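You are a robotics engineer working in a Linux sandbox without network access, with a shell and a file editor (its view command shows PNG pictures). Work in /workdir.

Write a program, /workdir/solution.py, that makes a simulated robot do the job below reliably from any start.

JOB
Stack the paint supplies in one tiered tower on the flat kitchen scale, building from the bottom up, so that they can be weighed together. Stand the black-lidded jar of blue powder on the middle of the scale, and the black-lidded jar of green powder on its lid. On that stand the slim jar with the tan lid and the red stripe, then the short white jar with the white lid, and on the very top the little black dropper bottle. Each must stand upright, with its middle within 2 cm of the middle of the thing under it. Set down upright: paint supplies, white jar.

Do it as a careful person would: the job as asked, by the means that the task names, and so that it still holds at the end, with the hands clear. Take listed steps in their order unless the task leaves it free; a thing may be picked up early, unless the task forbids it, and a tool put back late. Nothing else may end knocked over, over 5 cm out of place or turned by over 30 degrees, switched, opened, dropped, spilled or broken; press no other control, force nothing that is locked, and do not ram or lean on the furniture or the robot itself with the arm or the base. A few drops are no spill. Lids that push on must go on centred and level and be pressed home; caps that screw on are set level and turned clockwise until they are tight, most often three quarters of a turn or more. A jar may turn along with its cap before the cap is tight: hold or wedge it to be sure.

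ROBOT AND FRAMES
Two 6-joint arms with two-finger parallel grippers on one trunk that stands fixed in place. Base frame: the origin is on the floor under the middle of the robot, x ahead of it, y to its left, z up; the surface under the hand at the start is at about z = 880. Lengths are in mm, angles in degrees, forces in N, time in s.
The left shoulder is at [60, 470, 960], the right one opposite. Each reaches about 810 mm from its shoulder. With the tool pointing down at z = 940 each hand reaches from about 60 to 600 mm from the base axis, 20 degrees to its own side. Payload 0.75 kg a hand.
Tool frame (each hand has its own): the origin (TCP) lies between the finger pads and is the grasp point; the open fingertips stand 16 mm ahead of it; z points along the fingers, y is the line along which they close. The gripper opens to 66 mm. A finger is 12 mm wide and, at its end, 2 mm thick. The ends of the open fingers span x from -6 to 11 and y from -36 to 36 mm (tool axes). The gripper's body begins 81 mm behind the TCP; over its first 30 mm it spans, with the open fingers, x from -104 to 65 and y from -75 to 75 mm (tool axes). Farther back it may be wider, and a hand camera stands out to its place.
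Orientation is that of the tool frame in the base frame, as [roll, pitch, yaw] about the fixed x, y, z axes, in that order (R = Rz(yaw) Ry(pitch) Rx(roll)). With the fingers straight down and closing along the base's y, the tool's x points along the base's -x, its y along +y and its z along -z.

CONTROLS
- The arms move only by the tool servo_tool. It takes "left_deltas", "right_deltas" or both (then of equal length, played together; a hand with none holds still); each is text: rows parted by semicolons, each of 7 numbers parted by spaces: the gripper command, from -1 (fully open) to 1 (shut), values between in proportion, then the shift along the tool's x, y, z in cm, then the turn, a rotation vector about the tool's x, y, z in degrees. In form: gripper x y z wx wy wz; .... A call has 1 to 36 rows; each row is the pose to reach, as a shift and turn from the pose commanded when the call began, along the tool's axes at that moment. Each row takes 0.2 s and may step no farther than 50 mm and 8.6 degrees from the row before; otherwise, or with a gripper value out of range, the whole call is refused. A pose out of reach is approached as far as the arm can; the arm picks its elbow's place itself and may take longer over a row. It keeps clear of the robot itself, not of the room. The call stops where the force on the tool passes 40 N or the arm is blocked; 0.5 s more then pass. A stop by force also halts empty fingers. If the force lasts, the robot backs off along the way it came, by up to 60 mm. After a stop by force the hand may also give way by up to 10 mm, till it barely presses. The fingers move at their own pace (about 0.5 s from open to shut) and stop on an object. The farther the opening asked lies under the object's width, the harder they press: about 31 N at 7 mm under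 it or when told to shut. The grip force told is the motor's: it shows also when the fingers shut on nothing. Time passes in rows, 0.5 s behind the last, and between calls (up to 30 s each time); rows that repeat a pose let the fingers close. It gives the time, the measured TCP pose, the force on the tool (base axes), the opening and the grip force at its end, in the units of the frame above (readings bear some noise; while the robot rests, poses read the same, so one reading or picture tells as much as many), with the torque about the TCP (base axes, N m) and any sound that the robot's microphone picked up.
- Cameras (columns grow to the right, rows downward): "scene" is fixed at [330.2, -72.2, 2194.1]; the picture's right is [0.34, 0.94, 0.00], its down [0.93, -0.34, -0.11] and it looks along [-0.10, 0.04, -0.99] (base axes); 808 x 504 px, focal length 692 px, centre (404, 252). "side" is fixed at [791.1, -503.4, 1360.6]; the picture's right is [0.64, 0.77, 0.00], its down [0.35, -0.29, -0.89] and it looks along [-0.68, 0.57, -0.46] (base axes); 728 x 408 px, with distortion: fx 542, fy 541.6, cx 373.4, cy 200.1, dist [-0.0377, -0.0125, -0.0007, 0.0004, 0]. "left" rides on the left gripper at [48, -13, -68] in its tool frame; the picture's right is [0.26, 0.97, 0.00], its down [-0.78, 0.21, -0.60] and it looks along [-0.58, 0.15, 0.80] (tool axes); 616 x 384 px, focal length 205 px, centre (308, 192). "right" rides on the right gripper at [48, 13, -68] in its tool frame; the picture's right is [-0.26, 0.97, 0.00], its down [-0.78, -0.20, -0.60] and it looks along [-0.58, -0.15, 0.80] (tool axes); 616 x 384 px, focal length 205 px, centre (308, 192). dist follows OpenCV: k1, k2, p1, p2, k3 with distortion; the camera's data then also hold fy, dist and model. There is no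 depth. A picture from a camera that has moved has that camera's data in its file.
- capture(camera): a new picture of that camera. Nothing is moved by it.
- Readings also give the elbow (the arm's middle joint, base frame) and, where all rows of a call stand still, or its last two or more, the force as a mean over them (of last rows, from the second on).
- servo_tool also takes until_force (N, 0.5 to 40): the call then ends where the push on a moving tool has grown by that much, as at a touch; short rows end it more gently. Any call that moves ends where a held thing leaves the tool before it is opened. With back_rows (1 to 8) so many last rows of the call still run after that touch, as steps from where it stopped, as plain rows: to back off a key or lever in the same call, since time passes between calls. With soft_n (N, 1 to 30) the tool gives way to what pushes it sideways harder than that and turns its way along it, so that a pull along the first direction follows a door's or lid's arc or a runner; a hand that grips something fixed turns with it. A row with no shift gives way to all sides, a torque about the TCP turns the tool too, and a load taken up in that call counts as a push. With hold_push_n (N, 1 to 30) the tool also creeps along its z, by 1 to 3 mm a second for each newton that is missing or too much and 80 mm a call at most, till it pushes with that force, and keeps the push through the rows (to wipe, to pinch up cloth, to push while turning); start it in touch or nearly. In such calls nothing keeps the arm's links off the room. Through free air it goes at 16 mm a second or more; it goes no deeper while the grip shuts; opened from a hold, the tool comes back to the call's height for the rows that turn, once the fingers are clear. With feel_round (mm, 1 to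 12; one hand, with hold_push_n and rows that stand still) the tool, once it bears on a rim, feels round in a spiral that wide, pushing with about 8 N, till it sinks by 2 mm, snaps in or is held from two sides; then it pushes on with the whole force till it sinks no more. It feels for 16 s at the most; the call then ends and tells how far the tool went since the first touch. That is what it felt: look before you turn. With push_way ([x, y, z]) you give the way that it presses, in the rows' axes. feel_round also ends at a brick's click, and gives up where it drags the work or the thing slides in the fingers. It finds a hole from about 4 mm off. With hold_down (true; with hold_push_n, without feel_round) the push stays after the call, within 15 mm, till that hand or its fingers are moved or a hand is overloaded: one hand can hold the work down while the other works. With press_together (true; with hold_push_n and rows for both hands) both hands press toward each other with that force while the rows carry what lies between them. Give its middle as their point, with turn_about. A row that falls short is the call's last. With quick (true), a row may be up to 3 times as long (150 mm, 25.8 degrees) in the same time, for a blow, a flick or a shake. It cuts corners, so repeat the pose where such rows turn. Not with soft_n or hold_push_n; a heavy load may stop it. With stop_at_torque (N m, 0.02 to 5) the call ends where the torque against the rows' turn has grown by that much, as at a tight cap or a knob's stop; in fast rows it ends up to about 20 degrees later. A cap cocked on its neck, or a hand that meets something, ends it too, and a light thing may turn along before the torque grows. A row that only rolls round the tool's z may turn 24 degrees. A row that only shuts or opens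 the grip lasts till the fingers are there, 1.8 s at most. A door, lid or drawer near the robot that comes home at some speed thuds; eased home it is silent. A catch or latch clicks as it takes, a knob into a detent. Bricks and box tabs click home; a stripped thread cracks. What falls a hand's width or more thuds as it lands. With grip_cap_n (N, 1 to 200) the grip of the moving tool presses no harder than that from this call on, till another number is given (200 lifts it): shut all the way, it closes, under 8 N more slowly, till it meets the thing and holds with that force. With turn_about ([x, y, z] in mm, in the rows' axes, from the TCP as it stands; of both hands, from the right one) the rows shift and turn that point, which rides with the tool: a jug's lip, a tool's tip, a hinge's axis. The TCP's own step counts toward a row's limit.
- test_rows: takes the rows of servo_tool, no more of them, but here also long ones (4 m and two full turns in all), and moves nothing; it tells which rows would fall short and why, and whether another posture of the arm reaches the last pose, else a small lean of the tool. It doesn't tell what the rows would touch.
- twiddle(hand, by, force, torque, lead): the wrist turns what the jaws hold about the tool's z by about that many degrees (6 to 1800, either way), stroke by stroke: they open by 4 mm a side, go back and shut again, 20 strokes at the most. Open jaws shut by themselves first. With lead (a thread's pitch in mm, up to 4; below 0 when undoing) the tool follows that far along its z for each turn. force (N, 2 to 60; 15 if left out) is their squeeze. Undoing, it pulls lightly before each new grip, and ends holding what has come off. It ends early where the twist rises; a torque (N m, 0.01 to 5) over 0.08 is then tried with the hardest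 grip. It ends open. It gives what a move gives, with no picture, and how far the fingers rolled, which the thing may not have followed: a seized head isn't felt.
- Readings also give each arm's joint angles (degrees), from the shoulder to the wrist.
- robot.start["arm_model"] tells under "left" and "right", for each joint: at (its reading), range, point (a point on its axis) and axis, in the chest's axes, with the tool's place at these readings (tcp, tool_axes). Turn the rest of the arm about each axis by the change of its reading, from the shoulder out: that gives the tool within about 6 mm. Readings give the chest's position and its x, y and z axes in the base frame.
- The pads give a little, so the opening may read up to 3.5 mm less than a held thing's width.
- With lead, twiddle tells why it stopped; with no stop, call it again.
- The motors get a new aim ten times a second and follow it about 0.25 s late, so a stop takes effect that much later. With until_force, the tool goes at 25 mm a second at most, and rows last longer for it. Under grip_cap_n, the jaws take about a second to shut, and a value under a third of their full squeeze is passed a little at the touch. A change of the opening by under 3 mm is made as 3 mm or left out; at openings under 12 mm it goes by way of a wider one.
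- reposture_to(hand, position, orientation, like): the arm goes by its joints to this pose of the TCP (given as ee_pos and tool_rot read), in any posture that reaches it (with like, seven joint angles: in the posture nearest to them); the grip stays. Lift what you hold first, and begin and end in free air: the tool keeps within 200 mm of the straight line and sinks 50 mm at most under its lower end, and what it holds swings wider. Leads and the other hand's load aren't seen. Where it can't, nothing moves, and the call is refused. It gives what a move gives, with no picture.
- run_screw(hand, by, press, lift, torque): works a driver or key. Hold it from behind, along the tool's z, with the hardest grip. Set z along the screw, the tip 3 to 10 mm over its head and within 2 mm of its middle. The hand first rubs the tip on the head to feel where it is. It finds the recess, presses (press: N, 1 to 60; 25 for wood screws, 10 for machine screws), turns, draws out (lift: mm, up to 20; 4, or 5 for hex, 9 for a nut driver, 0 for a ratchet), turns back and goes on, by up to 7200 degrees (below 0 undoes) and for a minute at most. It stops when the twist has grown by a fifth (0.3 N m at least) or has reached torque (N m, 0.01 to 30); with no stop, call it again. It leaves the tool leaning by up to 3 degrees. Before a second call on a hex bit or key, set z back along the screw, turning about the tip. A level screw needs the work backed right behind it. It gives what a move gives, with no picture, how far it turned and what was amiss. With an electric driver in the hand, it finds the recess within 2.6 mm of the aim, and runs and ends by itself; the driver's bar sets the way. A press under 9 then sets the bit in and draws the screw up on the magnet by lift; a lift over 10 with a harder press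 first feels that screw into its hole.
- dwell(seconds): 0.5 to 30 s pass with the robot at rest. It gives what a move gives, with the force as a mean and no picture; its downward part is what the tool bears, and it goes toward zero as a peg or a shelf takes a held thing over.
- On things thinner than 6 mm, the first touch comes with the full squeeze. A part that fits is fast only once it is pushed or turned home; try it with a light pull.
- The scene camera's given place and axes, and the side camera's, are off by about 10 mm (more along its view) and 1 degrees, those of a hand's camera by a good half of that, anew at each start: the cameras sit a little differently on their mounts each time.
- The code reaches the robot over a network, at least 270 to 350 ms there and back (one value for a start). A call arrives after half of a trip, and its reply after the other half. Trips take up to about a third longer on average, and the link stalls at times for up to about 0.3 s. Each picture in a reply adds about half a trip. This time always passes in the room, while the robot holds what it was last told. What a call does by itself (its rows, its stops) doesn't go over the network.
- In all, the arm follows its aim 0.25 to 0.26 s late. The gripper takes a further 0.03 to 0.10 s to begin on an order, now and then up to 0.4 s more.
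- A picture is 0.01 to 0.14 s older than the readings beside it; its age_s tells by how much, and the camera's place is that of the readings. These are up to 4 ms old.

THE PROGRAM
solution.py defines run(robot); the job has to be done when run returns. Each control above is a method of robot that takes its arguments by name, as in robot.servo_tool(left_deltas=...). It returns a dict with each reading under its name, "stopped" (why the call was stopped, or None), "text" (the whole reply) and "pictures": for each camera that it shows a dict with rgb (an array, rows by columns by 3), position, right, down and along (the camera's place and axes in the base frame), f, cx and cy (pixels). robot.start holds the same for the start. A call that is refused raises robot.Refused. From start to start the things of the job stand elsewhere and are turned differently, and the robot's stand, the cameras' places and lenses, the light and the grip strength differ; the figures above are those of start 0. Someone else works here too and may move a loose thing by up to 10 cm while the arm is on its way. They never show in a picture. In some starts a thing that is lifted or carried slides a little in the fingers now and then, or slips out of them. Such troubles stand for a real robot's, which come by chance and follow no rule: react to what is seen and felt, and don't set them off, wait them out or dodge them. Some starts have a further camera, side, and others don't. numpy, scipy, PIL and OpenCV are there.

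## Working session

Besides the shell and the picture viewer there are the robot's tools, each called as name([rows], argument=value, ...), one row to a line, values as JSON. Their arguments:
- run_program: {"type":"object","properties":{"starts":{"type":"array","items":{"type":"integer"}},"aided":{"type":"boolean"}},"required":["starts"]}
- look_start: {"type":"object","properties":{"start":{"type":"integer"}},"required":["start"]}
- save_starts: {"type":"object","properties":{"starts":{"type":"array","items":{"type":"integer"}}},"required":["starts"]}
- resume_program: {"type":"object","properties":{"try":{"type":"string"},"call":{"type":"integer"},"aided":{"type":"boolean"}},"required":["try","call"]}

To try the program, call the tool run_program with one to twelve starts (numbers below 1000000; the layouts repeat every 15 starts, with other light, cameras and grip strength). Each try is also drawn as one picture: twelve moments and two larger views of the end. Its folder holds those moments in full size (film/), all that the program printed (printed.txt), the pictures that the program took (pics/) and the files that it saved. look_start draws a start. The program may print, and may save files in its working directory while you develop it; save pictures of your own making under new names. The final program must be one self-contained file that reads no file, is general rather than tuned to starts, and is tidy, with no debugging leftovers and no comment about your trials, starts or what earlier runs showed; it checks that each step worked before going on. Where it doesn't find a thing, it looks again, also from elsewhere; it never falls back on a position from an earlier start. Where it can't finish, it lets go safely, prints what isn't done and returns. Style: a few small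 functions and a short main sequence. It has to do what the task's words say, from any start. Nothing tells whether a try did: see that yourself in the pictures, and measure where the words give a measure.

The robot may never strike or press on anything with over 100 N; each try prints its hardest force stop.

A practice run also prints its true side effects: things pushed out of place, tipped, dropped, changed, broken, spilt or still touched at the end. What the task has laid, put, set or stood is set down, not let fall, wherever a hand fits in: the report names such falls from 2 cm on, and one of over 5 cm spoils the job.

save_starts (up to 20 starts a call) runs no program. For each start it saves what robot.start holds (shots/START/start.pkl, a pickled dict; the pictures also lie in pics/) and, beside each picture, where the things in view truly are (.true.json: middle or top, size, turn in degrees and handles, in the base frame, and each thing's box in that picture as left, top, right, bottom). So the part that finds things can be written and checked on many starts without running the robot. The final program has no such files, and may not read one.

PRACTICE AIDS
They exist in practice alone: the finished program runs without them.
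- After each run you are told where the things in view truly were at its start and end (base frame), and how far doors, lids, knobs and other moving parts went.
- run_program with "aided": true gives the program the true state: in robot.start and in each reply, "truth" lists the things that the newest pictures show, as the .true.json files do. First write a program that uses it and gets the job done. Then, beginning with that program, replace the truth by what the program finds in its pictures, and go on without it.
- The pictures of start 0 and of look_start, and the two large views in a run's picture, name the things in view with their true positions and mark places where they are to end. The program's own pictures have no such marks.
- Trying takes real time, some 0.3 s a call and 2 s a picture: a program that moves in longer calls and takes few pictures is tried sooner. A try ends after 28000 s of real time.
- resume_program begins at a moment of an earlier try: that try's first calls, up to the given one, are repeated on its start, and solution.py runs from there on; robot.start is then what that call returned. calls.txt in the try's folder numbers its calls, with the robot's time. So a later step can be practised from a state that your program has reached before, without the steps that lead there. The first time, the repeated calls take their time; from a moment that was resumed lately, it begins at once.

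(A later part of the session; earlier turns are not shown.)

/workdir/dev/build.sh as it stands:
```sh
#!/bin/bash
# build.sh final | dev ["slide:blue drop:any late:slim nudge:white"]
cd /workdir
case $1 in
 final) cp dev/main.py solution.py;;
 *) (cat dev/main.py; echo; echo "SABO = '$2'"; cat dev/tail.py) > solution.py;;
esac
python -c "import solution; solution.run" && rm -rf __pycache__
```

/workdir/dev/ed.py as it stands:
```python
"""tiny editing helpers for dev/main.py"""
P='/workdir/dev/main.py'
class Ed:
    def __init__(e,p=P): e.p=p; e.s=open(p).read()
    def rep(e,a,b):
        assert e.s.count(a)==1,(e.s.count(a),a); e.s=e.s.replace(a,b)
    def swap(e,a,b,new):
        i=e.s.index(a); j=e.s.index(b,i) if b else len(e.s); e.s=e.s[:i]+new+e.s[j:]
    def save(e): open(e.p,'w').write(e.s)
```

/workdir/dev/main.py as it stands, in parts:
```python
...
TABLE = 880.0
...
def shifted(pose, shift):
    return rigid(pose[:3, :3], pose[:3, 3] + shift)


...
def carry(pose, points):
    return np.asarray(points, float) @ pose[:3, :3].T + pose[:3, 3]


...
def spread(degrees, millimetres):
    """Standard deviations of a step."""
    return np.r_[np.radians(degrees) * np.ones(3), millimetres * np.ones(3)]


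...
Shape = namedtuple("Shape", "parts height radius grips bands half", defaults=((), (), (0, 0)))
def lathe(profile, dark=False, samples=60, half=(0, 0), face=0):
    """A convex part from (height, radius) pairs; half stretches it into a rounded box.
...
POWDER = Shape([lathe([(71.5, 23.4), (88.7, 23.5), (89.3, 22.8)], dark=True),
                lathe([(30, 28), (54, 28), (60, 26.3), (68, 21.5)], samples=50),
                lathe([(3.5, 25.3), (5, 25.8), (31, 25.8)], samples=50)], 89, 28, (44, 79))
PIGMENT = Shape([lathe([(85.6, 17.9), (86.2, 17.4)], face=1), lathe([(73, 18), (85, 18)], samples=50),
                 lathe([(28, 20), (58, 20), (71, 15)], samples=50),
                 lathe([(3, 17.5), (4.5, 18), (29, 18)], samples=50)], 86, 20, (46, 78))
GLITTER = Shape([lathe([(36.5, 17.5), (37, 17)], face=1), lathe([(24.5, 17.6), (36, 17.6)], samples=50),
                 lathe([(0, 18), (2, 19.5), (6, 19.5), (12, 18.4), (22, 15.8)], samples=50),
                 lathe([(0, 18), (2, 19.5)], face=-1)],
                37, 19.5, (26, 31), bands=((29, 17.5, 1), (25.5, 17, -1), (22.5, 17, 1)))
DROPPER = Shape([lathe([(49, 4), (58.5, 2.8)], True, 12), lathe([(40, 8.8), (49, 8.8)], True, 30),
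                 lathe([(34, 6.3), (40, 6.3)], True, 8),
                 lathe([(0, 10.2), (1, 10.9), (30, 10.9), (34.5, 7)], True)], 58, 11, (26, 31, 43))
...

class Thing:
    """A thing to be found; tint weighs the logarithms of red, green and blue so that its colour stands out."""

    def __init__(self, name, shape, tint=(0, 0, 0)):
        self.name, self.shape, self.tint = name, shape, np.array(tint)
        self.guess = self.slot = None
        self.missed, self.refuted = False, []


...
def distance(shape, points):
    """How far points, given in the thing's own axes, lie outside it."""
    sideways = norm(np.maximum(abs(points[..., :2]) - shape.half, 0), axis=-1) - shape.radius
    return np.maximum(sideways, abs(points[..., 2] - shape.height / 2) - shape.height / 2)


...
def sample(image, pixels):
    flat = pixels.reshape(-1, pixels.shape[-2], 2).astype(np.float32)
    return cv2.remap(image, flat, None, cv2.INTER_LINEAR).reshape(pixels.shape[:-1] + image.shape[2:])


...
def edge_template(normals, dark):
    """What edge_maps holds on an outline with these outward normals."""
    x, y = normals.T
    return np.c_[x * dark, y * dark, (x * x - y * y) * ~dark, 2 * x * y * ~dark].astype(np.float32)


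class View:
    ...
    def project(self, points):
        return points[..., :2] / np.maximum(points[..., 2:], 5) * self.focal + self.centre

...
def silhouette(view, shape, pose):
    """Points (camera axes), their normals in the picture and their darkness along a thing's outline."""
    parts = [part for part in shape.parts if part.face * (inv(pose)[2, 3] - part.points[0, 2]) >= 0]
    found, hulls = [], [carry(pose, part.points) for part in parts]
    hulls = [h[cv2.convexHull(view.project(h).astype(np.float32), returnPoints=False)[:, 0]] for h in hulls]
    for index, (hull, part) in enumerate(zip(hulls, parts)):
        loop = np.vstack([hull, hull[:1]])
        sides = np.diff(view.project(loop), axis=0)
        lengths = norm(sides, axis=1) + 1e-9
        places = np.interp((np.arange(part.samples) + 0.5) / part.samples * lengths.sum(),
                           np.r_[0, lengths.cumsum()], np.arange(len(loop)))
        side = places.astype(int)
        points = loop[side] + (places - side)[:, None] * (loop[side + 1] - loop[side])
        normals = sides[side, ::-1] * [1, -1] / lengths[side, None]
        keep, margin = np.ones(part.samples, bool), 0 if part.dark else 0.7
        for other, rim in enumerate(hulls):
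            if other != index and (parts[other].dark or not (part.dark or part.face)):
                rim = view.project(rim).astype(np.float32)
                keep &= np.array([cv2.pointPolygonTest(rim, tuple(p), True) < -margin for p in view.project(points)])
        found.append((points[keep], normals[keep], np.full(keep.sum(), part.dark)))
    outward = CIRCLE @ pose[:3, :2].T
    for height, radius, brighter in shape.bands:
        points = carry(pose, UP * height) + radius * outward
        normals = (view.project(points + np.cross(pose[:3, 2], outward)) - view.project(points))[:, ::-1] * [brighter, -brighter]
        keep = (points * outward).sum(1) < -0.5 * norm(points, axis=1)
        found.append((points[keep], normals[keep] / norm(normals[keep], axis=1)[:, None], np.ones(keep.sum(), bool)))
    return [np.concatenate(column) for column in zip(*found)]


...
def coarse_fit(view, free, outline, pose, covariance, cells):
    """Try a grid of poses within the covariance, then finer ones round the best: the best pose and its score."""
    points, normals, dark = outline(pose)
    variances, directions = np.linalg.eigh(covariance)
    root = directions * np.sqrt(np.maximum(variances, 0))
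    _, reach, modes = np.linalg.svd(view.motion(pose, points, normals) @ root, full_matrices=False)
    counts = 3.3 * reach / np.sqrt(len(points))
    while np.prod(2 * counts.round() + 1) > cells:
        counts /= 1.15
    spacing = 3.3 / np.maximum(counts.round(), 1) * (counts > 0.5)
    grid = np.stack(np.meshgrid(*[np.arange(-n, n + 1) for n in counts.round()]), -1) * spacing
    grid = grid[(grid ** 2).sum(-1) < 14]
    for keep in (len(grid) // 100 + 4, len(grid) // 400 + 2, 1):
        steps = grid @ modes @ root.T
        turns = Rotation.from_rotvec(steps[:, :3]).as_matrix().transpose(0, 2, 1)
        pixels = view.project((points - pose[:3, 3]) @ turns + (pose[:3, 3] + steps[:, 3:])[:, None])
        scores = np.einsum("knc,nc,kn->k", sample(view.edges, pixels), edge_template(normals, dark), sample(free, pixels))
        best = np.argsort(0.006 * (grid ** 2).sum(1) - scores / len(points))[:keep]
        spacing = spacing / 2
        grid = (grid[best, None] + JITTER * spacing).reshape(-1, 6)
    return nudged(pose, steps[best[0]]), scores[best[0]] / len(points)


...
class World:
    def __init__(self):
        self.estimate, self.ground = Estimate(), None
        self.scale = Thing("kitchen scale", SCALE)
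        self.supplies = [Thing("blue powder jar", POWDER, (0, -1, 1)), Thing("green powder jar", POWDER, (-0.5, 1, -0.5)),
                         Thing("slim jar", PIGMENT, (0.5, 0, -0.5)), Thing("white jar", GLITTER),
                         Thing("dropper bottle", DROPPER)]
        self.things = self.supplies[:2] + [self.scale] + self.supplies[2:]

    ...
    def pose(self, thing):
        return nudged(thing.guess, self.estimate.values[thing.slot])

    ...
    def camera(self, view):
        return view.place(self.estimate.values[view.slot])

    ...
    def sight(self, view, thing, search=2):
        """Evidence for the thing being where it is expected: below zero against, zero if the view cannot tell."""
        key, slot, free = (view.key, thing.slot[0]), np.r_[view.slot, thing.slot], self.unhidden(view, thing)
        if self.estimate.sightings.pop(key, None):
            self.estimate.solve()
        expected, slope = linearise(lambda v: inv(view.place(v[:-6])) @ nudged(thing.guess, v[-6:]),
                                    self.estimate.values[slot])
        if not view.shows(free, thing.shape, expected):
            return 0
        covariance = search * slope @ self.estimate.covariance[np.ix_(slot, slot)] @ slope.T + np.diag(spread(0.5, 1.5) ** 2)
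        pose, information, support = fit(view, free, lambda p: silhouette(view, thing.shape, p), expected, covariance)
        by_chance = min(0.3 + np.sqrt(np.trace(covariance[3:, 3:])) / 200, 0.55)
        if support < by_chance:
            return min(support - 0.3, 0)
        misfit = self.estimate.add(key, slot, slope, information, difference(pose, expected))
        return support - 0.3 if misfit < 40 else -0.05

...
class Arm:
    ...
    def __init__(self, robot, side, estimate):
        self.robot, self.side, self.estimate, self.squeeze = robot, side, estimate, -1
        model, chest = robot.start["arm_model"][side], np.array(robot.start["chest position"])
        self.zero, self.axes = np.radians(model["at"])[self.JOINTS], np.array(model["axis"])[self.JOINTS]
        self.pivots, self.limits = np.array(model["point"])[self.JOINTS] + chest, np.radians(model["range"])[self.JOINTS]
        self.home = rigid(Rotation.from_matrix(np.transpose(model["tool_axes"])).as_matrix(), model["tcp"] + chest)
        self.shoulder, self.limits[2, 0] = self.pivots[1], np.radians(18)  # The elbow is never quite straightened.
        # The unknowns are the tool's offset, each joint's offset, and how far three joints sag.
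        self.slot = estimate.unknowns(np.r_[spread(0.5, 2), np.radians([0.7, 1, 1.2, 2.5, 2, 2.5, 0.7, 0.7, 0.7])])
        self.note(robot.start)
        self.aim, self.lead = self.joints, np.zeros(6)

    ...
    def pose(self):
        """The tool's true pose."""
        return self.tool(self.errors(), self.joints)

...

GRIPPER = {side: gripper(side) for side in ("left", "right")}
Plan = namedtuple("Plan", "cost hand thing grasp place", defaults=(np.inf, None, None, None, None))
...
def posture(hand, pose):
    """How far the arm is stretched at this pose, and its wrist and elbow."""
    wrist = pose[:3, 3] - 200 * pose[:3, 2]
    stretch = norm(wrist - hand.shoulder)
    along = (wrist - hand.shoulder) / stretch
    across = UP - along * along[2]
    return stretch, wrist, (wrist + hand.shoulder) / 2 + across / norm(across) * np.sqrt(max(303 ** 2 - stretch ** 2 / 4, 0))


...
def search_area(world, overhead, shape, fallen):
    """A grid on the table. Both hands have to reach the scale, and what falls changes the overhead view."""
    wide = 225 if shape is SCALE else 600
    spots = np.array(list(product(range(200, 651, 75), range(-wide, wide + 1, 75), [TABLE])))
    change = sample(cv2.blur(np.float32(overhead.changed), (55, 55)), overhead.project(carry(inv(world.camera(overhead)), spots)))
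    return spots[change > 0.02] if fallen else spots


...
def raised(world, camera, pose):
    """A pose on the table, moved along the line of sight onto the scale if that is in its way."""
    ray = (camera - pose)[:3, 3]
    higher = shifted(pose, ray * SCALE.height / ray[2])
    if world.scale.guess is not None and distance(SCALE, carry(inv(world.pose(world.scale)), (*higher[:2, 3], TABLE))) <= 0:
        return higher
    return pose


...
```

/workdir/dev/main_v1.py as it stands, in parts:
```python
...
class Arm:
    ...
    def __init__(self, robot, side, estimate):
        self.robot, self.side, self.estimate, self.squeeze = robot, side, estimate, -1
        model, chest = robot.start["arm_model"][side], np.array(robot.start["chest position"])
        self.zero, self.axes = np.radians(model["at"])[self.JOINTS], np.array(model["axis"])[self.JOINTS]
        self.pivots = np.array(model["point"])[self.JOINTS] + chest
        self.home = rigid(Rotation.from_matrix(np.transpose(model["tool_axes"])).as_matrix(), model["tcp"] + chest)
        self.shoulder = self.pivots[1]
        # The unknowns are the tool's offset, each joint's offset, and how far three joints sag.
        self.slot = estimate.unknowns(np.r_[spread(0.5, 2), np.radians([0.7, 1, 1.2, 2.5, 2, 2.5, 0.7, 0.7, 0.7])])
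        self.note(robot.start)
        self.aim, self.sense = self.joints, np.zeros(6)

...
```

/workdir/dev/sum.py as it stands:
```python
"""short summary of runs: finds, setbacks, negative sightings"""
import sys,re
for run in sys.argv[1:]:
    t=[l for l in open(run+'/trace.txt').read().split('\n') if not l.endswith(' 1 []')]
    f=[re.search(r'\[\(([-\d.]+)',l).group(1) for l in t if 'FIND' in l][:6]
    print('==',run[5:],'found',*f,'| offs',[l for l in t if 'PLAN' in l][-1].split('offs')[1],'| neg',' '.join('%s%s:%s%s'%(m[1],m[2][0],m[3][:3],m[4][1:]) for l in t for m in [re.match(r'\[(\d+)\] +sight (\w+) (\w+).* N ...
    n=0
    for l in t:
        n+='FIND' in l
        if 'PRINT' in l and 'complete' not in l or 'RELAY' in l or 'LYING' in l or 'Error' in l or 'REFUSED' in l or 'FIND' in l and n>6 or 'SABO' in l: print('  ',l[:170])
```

```bash
cd /workdir && python - <<'E'
import sys; sys.path.insert(0,'dev')
from ed import Ed
e=Ed()
e.rep('''        normals = (view.project(points + np.cross(pose[:3, 2], outward)) - view.project(points))[:, ::-1] * [brighter, -brighter]
''','''        along = view.project(points + np.cross(pose[:3, 2], outward)) - view.project(points)
        normals = along[:, ::-1] * [brighter, -brighter] / norm(along, axis=1, keepdims=True)
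''')
e.rep("found.append((points[keep], normals[keep] / norm(normals[keep], axis=1)[:, None], np.ones(keep.sum(), bool)))","found.append((points[keep], normals[keep], np.ones(keep.sum(), bool)))")
e.rep('''        scores = np.einsum("knc,nc,kn->k", sample(view.edges, pixels), edge_template(normals, dark), sample(free, pixels))
''','''        scores = np.einsum("knc,nc,kn->k", sample(view.edges, pixels), template, sample(free, pixels))
''')
e.rep('''    variances, directions = np.linalg.eigh(covariance)
''','''    template = edge_template(normals, dark)
    variances, directions = np.linalg.eigh(covariance)
''')
e.rep('''        self.supplies = [Thing("blue powder jar", POWDER, (0, -1, 1)), Thing("green powder jar", POWDER, (-0.5, 1, -0.5)),
                         Thing("slim jar", PIGMENT, (0.5, 0, -0.5)), Thing("white jar", GLITTER),
                         Thing("dropper bottle", DROPPER)]
''','''        self.supplies = [Thing("blue powder jar", POWDER, tint=(0, -1, 1)),
                         Thing("green powder jar", POWDER, tint=(-0.5, 1, -0.5)),
                         Thing("slim jar", SLIM, tint=(0.5, 0, -0.5)),
                         Thing("white jar", WHITE),
                         Thing("dropper bottle", DROPPER)]
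''')
e.swap("PIGMENT = Shape","DROPPER = Shape",'''SLIM = Shape([lathe([(85.6, 17.9), (86.2, 17.4)], face=1),
              lathe([(73, 18), (85, 18)], samples=50),
              lathe([(28, 20), (58, 20), (71, 15)], samples=50),
              lathe([(3, 17.5), (4.5, 18), (29, 18)], samples=50)], height=86, radius=20, grips=(46, 78))
WHITE = Shape([lathe([(36.5, 17.5), (37, 17)], face=1),
               lathe([(24.5, 17.6), (36, 17.6)], samples=50),
               lathe([(0, 18), (2, 19.5), (6, 19.5), (12, 18.4), (22, 15.8)], samples=50),
               lathe([(0, 18), (2, 19.5)], face=-1)], height=37, radius=19.5, grips=(26, 31),
              bands=((29, 17.5, 1), (25.5, 17, -1), (22.5, 17, 1)))
''')
e.rep("samples=50)], 89, 28, (44, 79))","samples=50)], height=89, radius=28, grips=(44, 79))")
e.swap("DROPPER = Shape","class Thing",'''DROPPER = Shape([lathe([(49, 4), (58.5, 2.8)], dark=True, samples=12),
                 lathe([(40, 8.8), (49, 8.8)], dark=True, samples=30),
                 lathe([(34, 6.3), (40, 6.3)], dark=True, samples=8),
                 lathe([(0, 10.2), (1, 10.9), (30, 10.9), (34.5, 7)], dark=True)],
                height=58, radius=11, grips=(26, 31, 43))
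SCALE = Shape([lathe([(15, 20), (18, 20)], samples=160, half=(65, 90))], height=18, radius=20, half=(65, 90))


''')
e.rep('''        covariance = search * slope @ self.estimate.covariance[np.ix_(slot, slot)] @ slope.T + np.diag(spread(0.5, 1.5) ** 2)
''','''        doubt = slope @ self.estimate.covariance[np.ix_(slot, slot)] @ slope.T
        covariance = search * doubt + np.diag(spread(0.5, 1.5) ** 2)
''')
e.rep('''        self.pivots, self.limits = np.array(model["point"])[self.JOINTS] + chest, np.radians(model["range"])[self.JOINTS]
''','''        self.pivots = np.array(model["point"])[self.JOINTS] + chest
        self.limits = np.radians(model["range"])[self.JOINTS]
''')
e.rep('''    return stretch, wrist, (wrist + hand.shoulder) / 2 + across / norm(across) * np.sqrt(max(303 ** 2 - stretch ** 2 / 4, 0))
''','''    bulge = np.sqrt(max(LIMB ** 2 - stretch ** 2 / 4, 0))
    return stretch, wrist, (wrist + hand.shoulder) / 2 + bulge * across / norm(across)
''')
e.rep("wrist = pose[:3, 3] - 200 * pose[:3, 2]","wrist = pose[:3, 3] - HAND_LENGTH * pose[:3, 2]")
e.rep('GRIPPER = {side:','LIMB, HAND_LENGTH = 303, 200\nGRIPPER = {side:')
e.rep('''    change = sample(cv2.blur(np.float32(overhead.changed), (55, 55)), overhead.project(carry(inv(world.camera(overhead)), spots)))
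''','''    pixels = overhead.project(carry(inv(world.camera(overhead)), spots))
    change = sample(cv2.blur(np.float32(overhead.changed), (55, 55)), pixels)
''')
e.rep('''    ray = (camera - pose)[:3, 3]
    higher = shifted(pose, ray * SCALE.height / ray[2])
    if world.scale.guess is not None and distance(SCALE, carry(inv(world.pose(world.scale)), (*higher[:2, 3], TABLE))) <= 0:
        return higher
    return pose
''','''    if world.scale.guess is None:
        return pose
    ray = (camera - pose)[:3, 3]
    higher = shifted(pose, ray * SCALE.height / ray[2])
    return higher if distance(SCALE, carry(inv(world.pose(world.scale)), (*higher[:2, 3], TABLE))) <= 0 else pose
''')
e.save()
E
awk 'length>120{print FILENAME":"NR": "$0}' dev/main.py; wc -l dev/main.py; cp dev/main.py dev/main_v9.py; dev/build.sh dev
```

```text
1152 dev/main.py
```

run_program(starts=[50,51,52,53,54,55])

```text
start 50: the program ran to its end; ended at 290 s after 177 calls; force stops 0; side effects: none; picture: runs/025_start50/film.png
truly, at the start (base frame, mm): powder paint jar middle [336.0, 262.0, 923.0], turned 176.0 degrees; kitchen scale middle [364.0, -8.0, 889.0], turned 89.0 degrees; powder paint jar middle [424.0, -168.0, 923.0], turned -165.0 degrees; lid middle [336.0, 262.0, 962.0], turned 176.0 degrees; pigment jar middle [335.0, -220.0, 921.0], turned -170.0 degrees; lid middle [424.0, -168.0, 962.0], turned -165.0 degrees; glitter jar middle [460.0, 170.0, 897.0], turned -90.0 degrees; lid middle [335.0, -220.0, 962.0], turned -170.0 degrees; scent dropper middle [400.0, 280.0, 902.0], turned -90.0 degrees; lid middle [460.0, 170.0, 913.0], turned -90.0 degrees; dropper cap middle [400.0, 280.0, 928.0], turned -90.0 degrees; kitchen scale tare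 button middle [451.0, 46.0, 899.0], slid to -0.0 (shut 0.0, open 2.0); gas valve knob middle [611.0, -232.0, 1076.0], turned to 90.0 degrees (shut 0.0, open 180.0); igniter button middle [612.0, -269.0, 1096.0], slid to -0.0 (shut 0.0, open 5.0); gas torch middle [619.0, -262.0, 1109.0], turned -75.0 degrees; bead string middle [535.0, 335.0, 896.0], turned -89.0 degrees
truly, at the end (base frame, mm): powder paint jar middle [365.0, -6.0, 941.0], turned 155.0 degrees; kitchen scale middle [364.0, -8.0, 889.0], turned 89.0 degrees; powder paint jar middle [366.0, -4.0, 1030.0], turned -145.0 degrees; lid middle [365.0, -6.0, 980.0], turned 155.0 degrees; pigment jar middle [366.0, -7.0, 1118.0], turned -156.0 degrees; lid middle [366.0, -4.0, 1069.0], turned -145.0 degrees; glitter jar middle [365.0, -6.0, 1180.0], turned -110.0 degrees; lid middle [366.0, -7.0, 1159.0], turned -156.0 degrees; scent dropper middle [364.0, -4.0, 1223.0], turned -118.0 degrees; lid middle [365.0, -6.0, 1196.0], turned -110.0 degrees; dropper cap middle [364.0, -4.0, 1249.0], turned -118.0 degrees; bead string middle [535.0, 335.0, 896.0], turned -89.0 degrees; bead string middle [536.0, 344.0, 896.0], turned -89.0 degrees; skirt collar pack middle [535.0, 396.0, 897.0], turned -89.0 degrees; bead string middle [535.0, 331.0, 888.0], turned -89.0 degrees; bead string middle [537.0, 349.0, 888.0], turned -89.0 degrees
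truly, parts that move: kitchen scale tare button slides from 0 (shut) to 2 (open) mm: -0 at the start, -0 to -0 on the way, -0 at the end; gas valve knob turns from 0 (shut) to 180 (open) degrees: 90 at the start, 90 to 90 on the way, 90 at the end; igniter button slides from 0 (shut) to 5 (open) mm: -0 at the start, -0 to -0 on the way, -0 at the end; forceps ring handle turns from 0 (shut) to 24 (open) degrees: 0 at the start, 0 to 0 on the way, 0 at the end; powder box latch turns from 0 (shut) to 115 (open) degrees: 115 at the start, 115 to 115 on the way, 115 at the end
The tower is complete.

start 51: the program ran to its end; ended at 297 s after 177 calls; force stops 0; side effects: none; picture: runs/025_start51/film.png
truly, at the start (base frame, mm): powder paint jar middle [276.0, 182.0, 923.0], turned 6.0 degrees; kitchen scale middle [323.0, -56.0, 889.0], turned -88.0 degrees; powder paint jar middle [477.0, -202.0, 923.0], turned -71.0 degrees; lid middle [276.0, 182.0, 962.0], turned 6.0 degrees; pigment jar middle [346.0, -218.0, 921.0], turned -48.0 degrees; lid middle [477.0, -202.0, 962.0], turned -71.0 degrees; glitter jar middle [460.0, 170.0, 897.0], turned -90.0 degrees; lid middle [346.0, -218.0, 962.0], turned -48.0 degrees; scent dropper middle [400.0, 280.0, 902.0], turned -90.0 degrees; lid middle [460.0, 170.0, 913.0], turned -90.0 degrees; kitchen scale tare button middle [239.0, -114.0, 899.0], slid to -0.0 (shut 0.0, open 2.0); dropper cap middle [400.0, 280.0, 928.0], turned -90.0 degrees; locking forceps middle [544.0, 42.0, 886.0], turned -76.0 degrees; forceps ring handle middle [556.0, 64.0, 885.0], turned to 0.0 degrees (shut 0.0, open 24.0); bead string middle [535.0, 335.0, 896.0], turned -89.0 degrees; bead string middle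 [535.0, 331.0, 888.0], turned -89.0 degrees
truly, at the end (base frame, mm): powder paint jar middle [321.0, -57.0, 941.0], turned -4.0 degrees; kitchen scale middle [323.0, -56.0, 889.0], turned -88.0 degrees; powder paint jar middle [321.0, -59.0, 1030.0], turned -56.0 degrees; lid middle [321.0, -57.0, 980.0], turned -4.0 degrees; pigment jar middle [320.0, -61.0, 1118.0], turned -32.0 degrees; lid middle [321.0, -60.0, 1069.0], turned -56.0 degrees; glitter jar middle [322.0, -62.0, 1180.0], turned -117.0 degrees; lid middle [320.0, -61.0, 1159.0], turned -32.0 degrees; scent dropper middle [321.0, -60.0, 1223.0], turned -124.0 degrees; lid middle [322.0, -62.0, 1196.0], turned -117.0 degrees; kitchen scale tare button middle [239.0, -114.0, 899.0], slid to -0.0 (shut 0.0, open 2.0); dropper cap middle [321.0, -60.0, 1249.0], turned -124.0 degrees; bead string middle [535.0, 335.0, 896.0], turned -89.0 degrees; bead string middle [536.0, 344.0, 896.0], turned -89.0 degrees; skirt collar pack middle [535.0, 396.0, 897.0], turned -89.0 degrees; bead string middle [535.0, 331.0, 888.0], turned -89.0 degrees
truly, parts that move: kitchen scale tare button slides from 0 (shut) to 2 (open) mm: -0 at the start, -0 to -0 on the way, -0 at the end; forceps ring handle turns from 0 (shut) to 24 (open) degrees: 0 at the start, 0 to 0 on the way, 0 at the end; gas valve knob turns from 0 (shut) to 180 (open) degrees: 90 at the start, 90 to 90 on the way, 90 at the end; igniter button slides from 0 (shut) to 5 (open) mm: -0 at the start, -0 to -0 on the way, -0 at the end; powder box latch turns from 0 (shut) to 115 (open) degrees: 115 at the start, 115 to 115 on the way, 115 at the end
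The tower is complete.

start 52: the program ran to its end; ended at 318 s after 187 calls; force stops 0; side effects: none; picture: runs/025_start52/film.png
truly, at the start (base frame, mm): powder paint jar middle [411.0, 259.0, 923.0], turned 90.0 degrees; kitchen scale middle [447.0, -19.0, 889.0], turned 23.0 degrees; powder paint jar middle [464.0, -274.0, 923.0], turned 117.0 degrees; lid middle [411.0, 259.0, 962.0], turned 90.0 degrees; pigment jar middle [364.0, -303.0, 921.0], turned 72.0 degrees; lid middle [464.0, -274.0, 962.0], turned 117.0 degrees; glitter jar middle [560.0, 170.0, 897.0], turned -90.0 degrees; lid middle [364.0, -303.0, 962.0], turned 72.0 degrees; scent dropper middle [500.0, 280.0, 902.0], turned -90.0 degrees; lid middle [560.0, 170.0, 913.0], turned -90.0 degrees; kitchen scale tare button middle [531.0, -77.0, 899.0], slid to -0.0 (shut 0.0, open 2.0); dropper cap middle [500.0, 280.0, 928.0], turned -90.0 degrees
truly, at the end (base frame, mm): powder paint jar middle [449.0, -22.0, 941.0], turned 69.0 degrees; kitchen scale middle [447.0, -19.0, 889.0], turned 23.0 degrees; powder paint jar middle [448.0, -28.0, 1030.0], turned 141.0 degrees; lid middle [449.0, -22.0, 980.0], turned 69.0 degrees; pigment jar middle [449.0, -35.0, 1118.0], turned 93.0 degrees; lid middle [448.0, -28.0, 1069.0], turned 141.0 degrees; glitter jar middle [447.0, -35.0, 1180.0], turned -143.0 degrees; lid middle [449.0, -36.0, 1159.0], turned 93.0 degrees; scent dropper middle [442.0, -31.0, 1223.0], turned -119.0 degrees; lid middle [447.0, -35.0, 1196.0], turned -143.0 degrees; dropper cap middle [442.0, -31.0, 1249.0], turned -119.0 degrees
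truly, parts that move: kitchen scale tare button slides from 0 (shut) to 2 (open) mm: -0 at the start, -0 to -0 on the way, -0 at the end; forceps ring handle turns from 0 (shut) to 24 (open) degrees: 0 at the start, 0 to 0 on the way, 0 at the end; powder box latch turns from 0 (shut) to 115 (open) degrees: 115 at the start, 115 to 115 on the way, 115 at the end; igniter button slides from 0 (shut) to 5 (open) mm: -0 at the start, -0 to -0 on the way, -0 at the end; gas valve knob turns from 0 (shut) to 180 (open) degrees: 90 at the start, 90 to 90 on the way, 90 at the end
The tower is complete.

start 53: the program ran to its end; ended at 290 s after 184 calls; force stops 0; side effects: none; picture: runs/025_start53/film.png
truly, at the start (base frame, mm): powder paint jar middle [276.0, 233.0, 923.0], turned -40.0 degrees; kitchen scale middle [380.0, 0.0, 889.0], turned -90.0 degrees; powder paint jar middle [469.0, -228.0, 923.0], turned -15.0 degrees; lid middle [276.0, 233.0, 962.0], turned -40.0 degrees; pigment jar middle [401.0, -148.0, 921.0], turned -152.0 degrees; lid middle [469.0, -228.0, 962.0], turned -15.0 degrees; glitter jar middle [460.0, 170.0, 897.0], turned -90.0 degrees; lid middle [401.0, -148.0, 962.0], turned -152.0 degrees; scent dropper middle [400.0, 280.0, 902.0], turned -90.0 degrees; lid middle [460.0, 170.0, 913.0], turned -90.0 degrees; kitchen scale tare button middle [294.0, -55.0, 899.0], slid to -0.0 (shut 0.0, open 2.0); dropper cap middle [400.0, 280.0, 928.0], turned -90.0 degrees; gas valve knob middle [611.0, -232.0, 1076.0], turned to 90.0 degrees (shut 0.0, open 180.0); locking forceps middle [544.0, 42.0, 886.0], turned -76.0 degrees; igniter button middle [612.0, -269.0, 1096.0], slid to -0.0 (shut 0.0, open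 5.0); gas torch middle [619.0, -262.0, 1109.0], turned -75.0 degrees
truly, at the end (base frame, mm): powder paint jar middle [381.0, 4.0, 941.0], turned -45.0 degrees; kitchen scale middle [380.0, 0.0, 889.0], turned -90.0 degrees; powder paint jar middle [380.0, 5.0, 1030.0], turned 11.0 degrees; lid middle [381.0, 4.0, 980.0], turned -45.0 degrees; pigment jar middle [380.0, 5.0, 1118.0], turned -140.0 degrees; lid middle [380.0, 5.0, 1069.0], turned 11.0 degrees; glitter jar middle [382.0, 5.0, 1180.0], turned -109.0 degrees; lid middle [380.0, 5.0, 1159.0], turned -140.0 degrees; scent dropper middle [381.0, 9.0, 1223.0], turned -115.0 degrees; lid middle [382.0, 5.0, 1196.0], turned -109.0 degrees; kitchen scale tare button middle [294.0, -55.0, 899.0], slid to -0.0 (shut 0.0, open 2.0); dropper cap middle [381.0, 9.0, 1249.0], turned -115.0 degrees; bead string middle [535.0, 335.0, 896.0], turned -89.0 degrees; bead string middle [536.0, 344.0, 896.0], turned -89.0 degrees; skirt collar pack middle [535.0, 396.0, 897.0], turned -89.0 degrees; bead string middle [537.0, 349.0, 888.0], turned -89.0 degrees
truly, parts that move: kitchen scale tare button slides from 0 (shut) to 2 (open) mm: -0 at the start, -0 to -0 on the way, -0 at the end; gas valve knob turns from 0 (shut) to 180 (open) degrees: 90 at the start, 90 to 90 on the way, 90 at the end; igniter button slides from 0 (shut) to 5 (open) mm: -0 at the start, -0 to -0 on the way, -0 at the end; forceps ring handle turns from 0 (shut) to 24 (open) degrees: 0 at the start, 0 to 0 on the way, 0 at the end; powder box latch turns from 0 (shut) to 115 (open) degrees: -0 at the start, -0 to 115 on the way, -0 at the end; bead box lid turns from 0 (shut) to 110 (open) degrees: -0 at the start, -0 to -0 on the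 way, -0 at the end; microwave door turns from 0 (shut) to 100 (open) degrees: 0 at the start, 0 to 0 on the way, 0 at the end
The tower is complete.

start 54: the program ran to its end; ended at 302 s after 175 calls; force stops 0; side effects: none; picture: runs/025_start54/film.png
truly, at the start (base frame, mm): powder paint jar middle [271.0, 255.0, 923.0], turned -73.0 degrees; kitchen scale middle [374.0, -78.0, 889.0], turned 89.0 degrees; powder paint jar middle [479.0, -251.0, 923.0], turned 157.0 degrees; lid middle [271.0, 255.0, 962.0], turned -73.0 degrees; pigment jar middle [318.0, -290.0, 921.0], turned -91.0 degrees; lid middle [479.0, -251.0, 962.0], turned 157.0 degrees; glitter jar middle [460.0, 120.0, 897.0], turned -90.0 degrees; lid middle [318.0, -290.0, 962.0], turned -91.0 degrees; scent dropper middle [400.0, 230.0, 902.0], turned -90.0 degrees; lid middle [460.0, 120.0, 913.0], turned -90.0 degrees; dropper cap middle [400.0, 230.0, 928.0], turned -90.0 degrees; kitchen scale tare button middle [461.0, -25.0, 899.0], slid to -0.0 (shut 0.0, open 2.0); locking forceps middle [544.0, -8.0, 886.0], turned -76.0 degrees; forceps ring handle middle [556.0, 13.0, 885.0], turned to 0.0 degrees (shut 0.0, open 24.0); gas valve knob middle [610.0, -282.0, 1076.0], turned to 90.0 degrees (shut 0.0, open 180.0); igniter button middle [612.0, -319.0, 1096.0], slid to -0.0 (shut 0.0, open 5.0)
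truly, at the end (base frame, mm): powder paint jar middle [377.0, -78.0, 941.0], turned -88.0 degrees; kitchen scale middle [374.0, -78.0, 889.0], turned 89.0 degrees; powder paint jar middle [376.0, -77.0, 1030.0], turned -180.0 degrees; lid middle [377.0, -78.0, 980.0], turned -88.0 degrees; pigment jar middle [378.0, -78.0, 1118.0], turned -75.0 degrees; lid middle [376.0, -77.0, 1069.0], turned -180.0 degrees; glitter jar middle [378.0, -77.0, 1180.0], turned -108.0 degrees; lid middle [378.0, -78.0, 1159.0], turned -75.0 degrees; scent dropper middle [376.0, -75.0, 1223.0], turned -114.0 degrees; lid middle [378.0, -77.0, 1196.0], turned -108.0 degrees; dropper cap middle [376.0, -75.0, 1249.0], turned -114.0 degrees; skirt collar pack middle [535.0, 346.0, 897.0], turned -89.0 degrees; skirt collar pack middle [534.0, 396.0, 897.0], turned -89.0 degrees; bead string middle [536.0, 294.0, 896.0], turned -89.0 degrees; bead string middle [535.0, 285.0, 896.0], turned -89.0 degrees; bead string middle [537.0, 299.0, 888.0], turned -89.0 degrees
truly, parts that move: kitchen scale tare button slides from 0 (shut) to 2 (open) mm: -0 at the start, -0 to -0 on the way, -0 at the end; forceps ring handle turns from 0 (shut) to 24 (open) degrees: 0 at the start, 0 to 0 on the way, 0 at the end; gas valve knob turns from 0 (shut) to 180 (open) degrees: 90 at the start, 90 to 90 on the way, 90 at the end; igniter button slides from 0 (shut) to 5 (open) mm: -0 at the start, -0 to -0 on the way, -0 at the end; powder box latch turns from 0 (shut) to 115 (open) degrees: 115 at the start, 115 to 115 on the way, 115 at the end
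The tower is complete.

start 55: the program ran to its end; ended at 298 s after 187 calls; force stops 0; side effects: none; picture: runs/025_start55/film.png
truly, at the start (base frame, mm): powder paint jar middle [317.0, 362.0, 923.0], turned -73.0 degrees; kitchen scale middle [290.0, 64.0, 889.0], turned -98.0 degrees; powder paint jar middle [386.0, -154.0, 923.0], turned -43.0 degrees; lid middle [317.0, 362.0, 962.0], turned -73.0 degrees; pigment jar middle [313.0, -120.0, 921.0], turned 91.0 degrees; lid middle [386.0, -154.0, 962.0], turned -44.0 degrees; glitter jar middle [460.0, 220.0, 897.0], turned -90.0 degrees; lid middle [313.0, -120.0, 962.0], turned 92.0 degrees; scent dropper middle [400.0, 330.0, 902.0], turned -90.0 degrees; lid middle [460.0, 220.0, 913.0], turned -90.0 degrees; kitchen scale tare button middle [197.0, 22.0, 899.0], slid to -0.0 (shut 0.0, open 2.0); dropper cap middle [400.0, 330.0, 928.0], turned -90.0 degrees; gas valve knob middle [611.0, -182.0, 1076.0], turned to 90.0 degrees (shut 0.0, open 180.0); igniter button middle [612.0, -219.0, 1096.0], slid to -0.0 (shut 0.0, open 5.0); gas torch middle [619.0, -212.0, 1109.0], turned -75.0 degrees; locking forceps middle [544.0, 92.0, 886.0], turned -76.0 degrees
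truly, at the end (base frame, mm): powder paint jar middle [295.0, 63.0, 941.0], turned -110.0 degrees; kitchen scale middle [290.0, 64.0, 889.0], turned -98.0 degrees; powder paint jar middle [294.0, 60.0, 1030.0], turned -42.0 degrees; lid middle [295.0, 63.0, 980.0], turned -110.0 degrees; pigment jar middle [294.0, 57.0, 1118.0], turned 105.0 degrees; lid middle [294.0, 60.0, 1069.0], turned -42.0 degrees; glitter jar middle [293.0, 57.0, 1180.0], turned -120.0 degrees; lid middle [294.0, 57.0, 1159.0], turned 105.0 degrees; scent dropper middle [293.0, 59.0, 1223.0], turned -128.0 degrees; lid middle [293.0, 57.0, 1196.0], turned -120.0 degrees; dropper cap middle [293.0, 59.0, 1249.0], turned -128.0 degrees; kitchen scale tare button middle [197.0, 22.0, 899.0], slid to -0.0 (shut 0.0, open 2.0); teaspoon middle [485.0, -470.0, 887.0], turned -82.0 degrees; bead string middle [535.0, 385.0, 896.0], turned -89.0 degrees; bead string middle [536.0, 394.0, 896.0], turned -89.0 degrees; bead string middle [535.0, 381.0, 888.0], turned -89.0 degrees
truly, parts that move: kitchen scale tare button slides from 0 (shut) to 2 (open) mm: -0 at the start, -0 to -0 on the way, -0 at the end; gas valve knob turns from 0 (shut) to 180 (open) degrees: 90 at the start, 90 to 90 on the way, 90 at the end; igniter button slides from 0 (shut) to 5 (open) mm: -0 at the start, -0 to -0 on the way, -0 at the end; forceps ring handle turns from 0 (shut) to 24 (open) degrees: 0 at the start, 0 to 0 on the way, 0 at the end; powder box latch turns from 0 (shut) to 115 (open) degrees: 115 at the start, 115 to 115 on the way, 115 at the end
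The tower is complete.
```

```bash
cd /workdir && ls && python dev/sum.py runs/025_start5* 2>&1 | cut -c1-220 | head -80
```

```text
dev
pics
runs
shots
solution.py
start0
== 025_start50 found 0.94 1.25 1.15 0.78 0.83 0.74 | offs  [1.6 2.5 2.7 2.7] | neg 
== 025_start51 found 1.3 0.9 1.3 0.84 1.02 0.92 | offs  [3.6 2.4 2.3 0.8] | neg 
== 025_start52 found 0.78 0.75 0.57 0.58 0.57 0.41 | offs  [0.8 4.2 8.1 1.3] | neg 
== 025_start53 found 1.07 1.2 1.15 1.23 0.85 1.09 | offs  [3.3 2.4 2.5 0.9] | neg 148l:dro.78
== 025_start54 found 0.94 0.76 1.32 0.91 0.55 0.93 | offs  [3.2 0.5 1.8 0.8] | neg 108l:blu.73
== 025_start55 found 1.06 1.42 1.5 1.25 0.95 0.72 | offs  [4.3 1.7 4.  1.2] | neg 12l:whi.29
```

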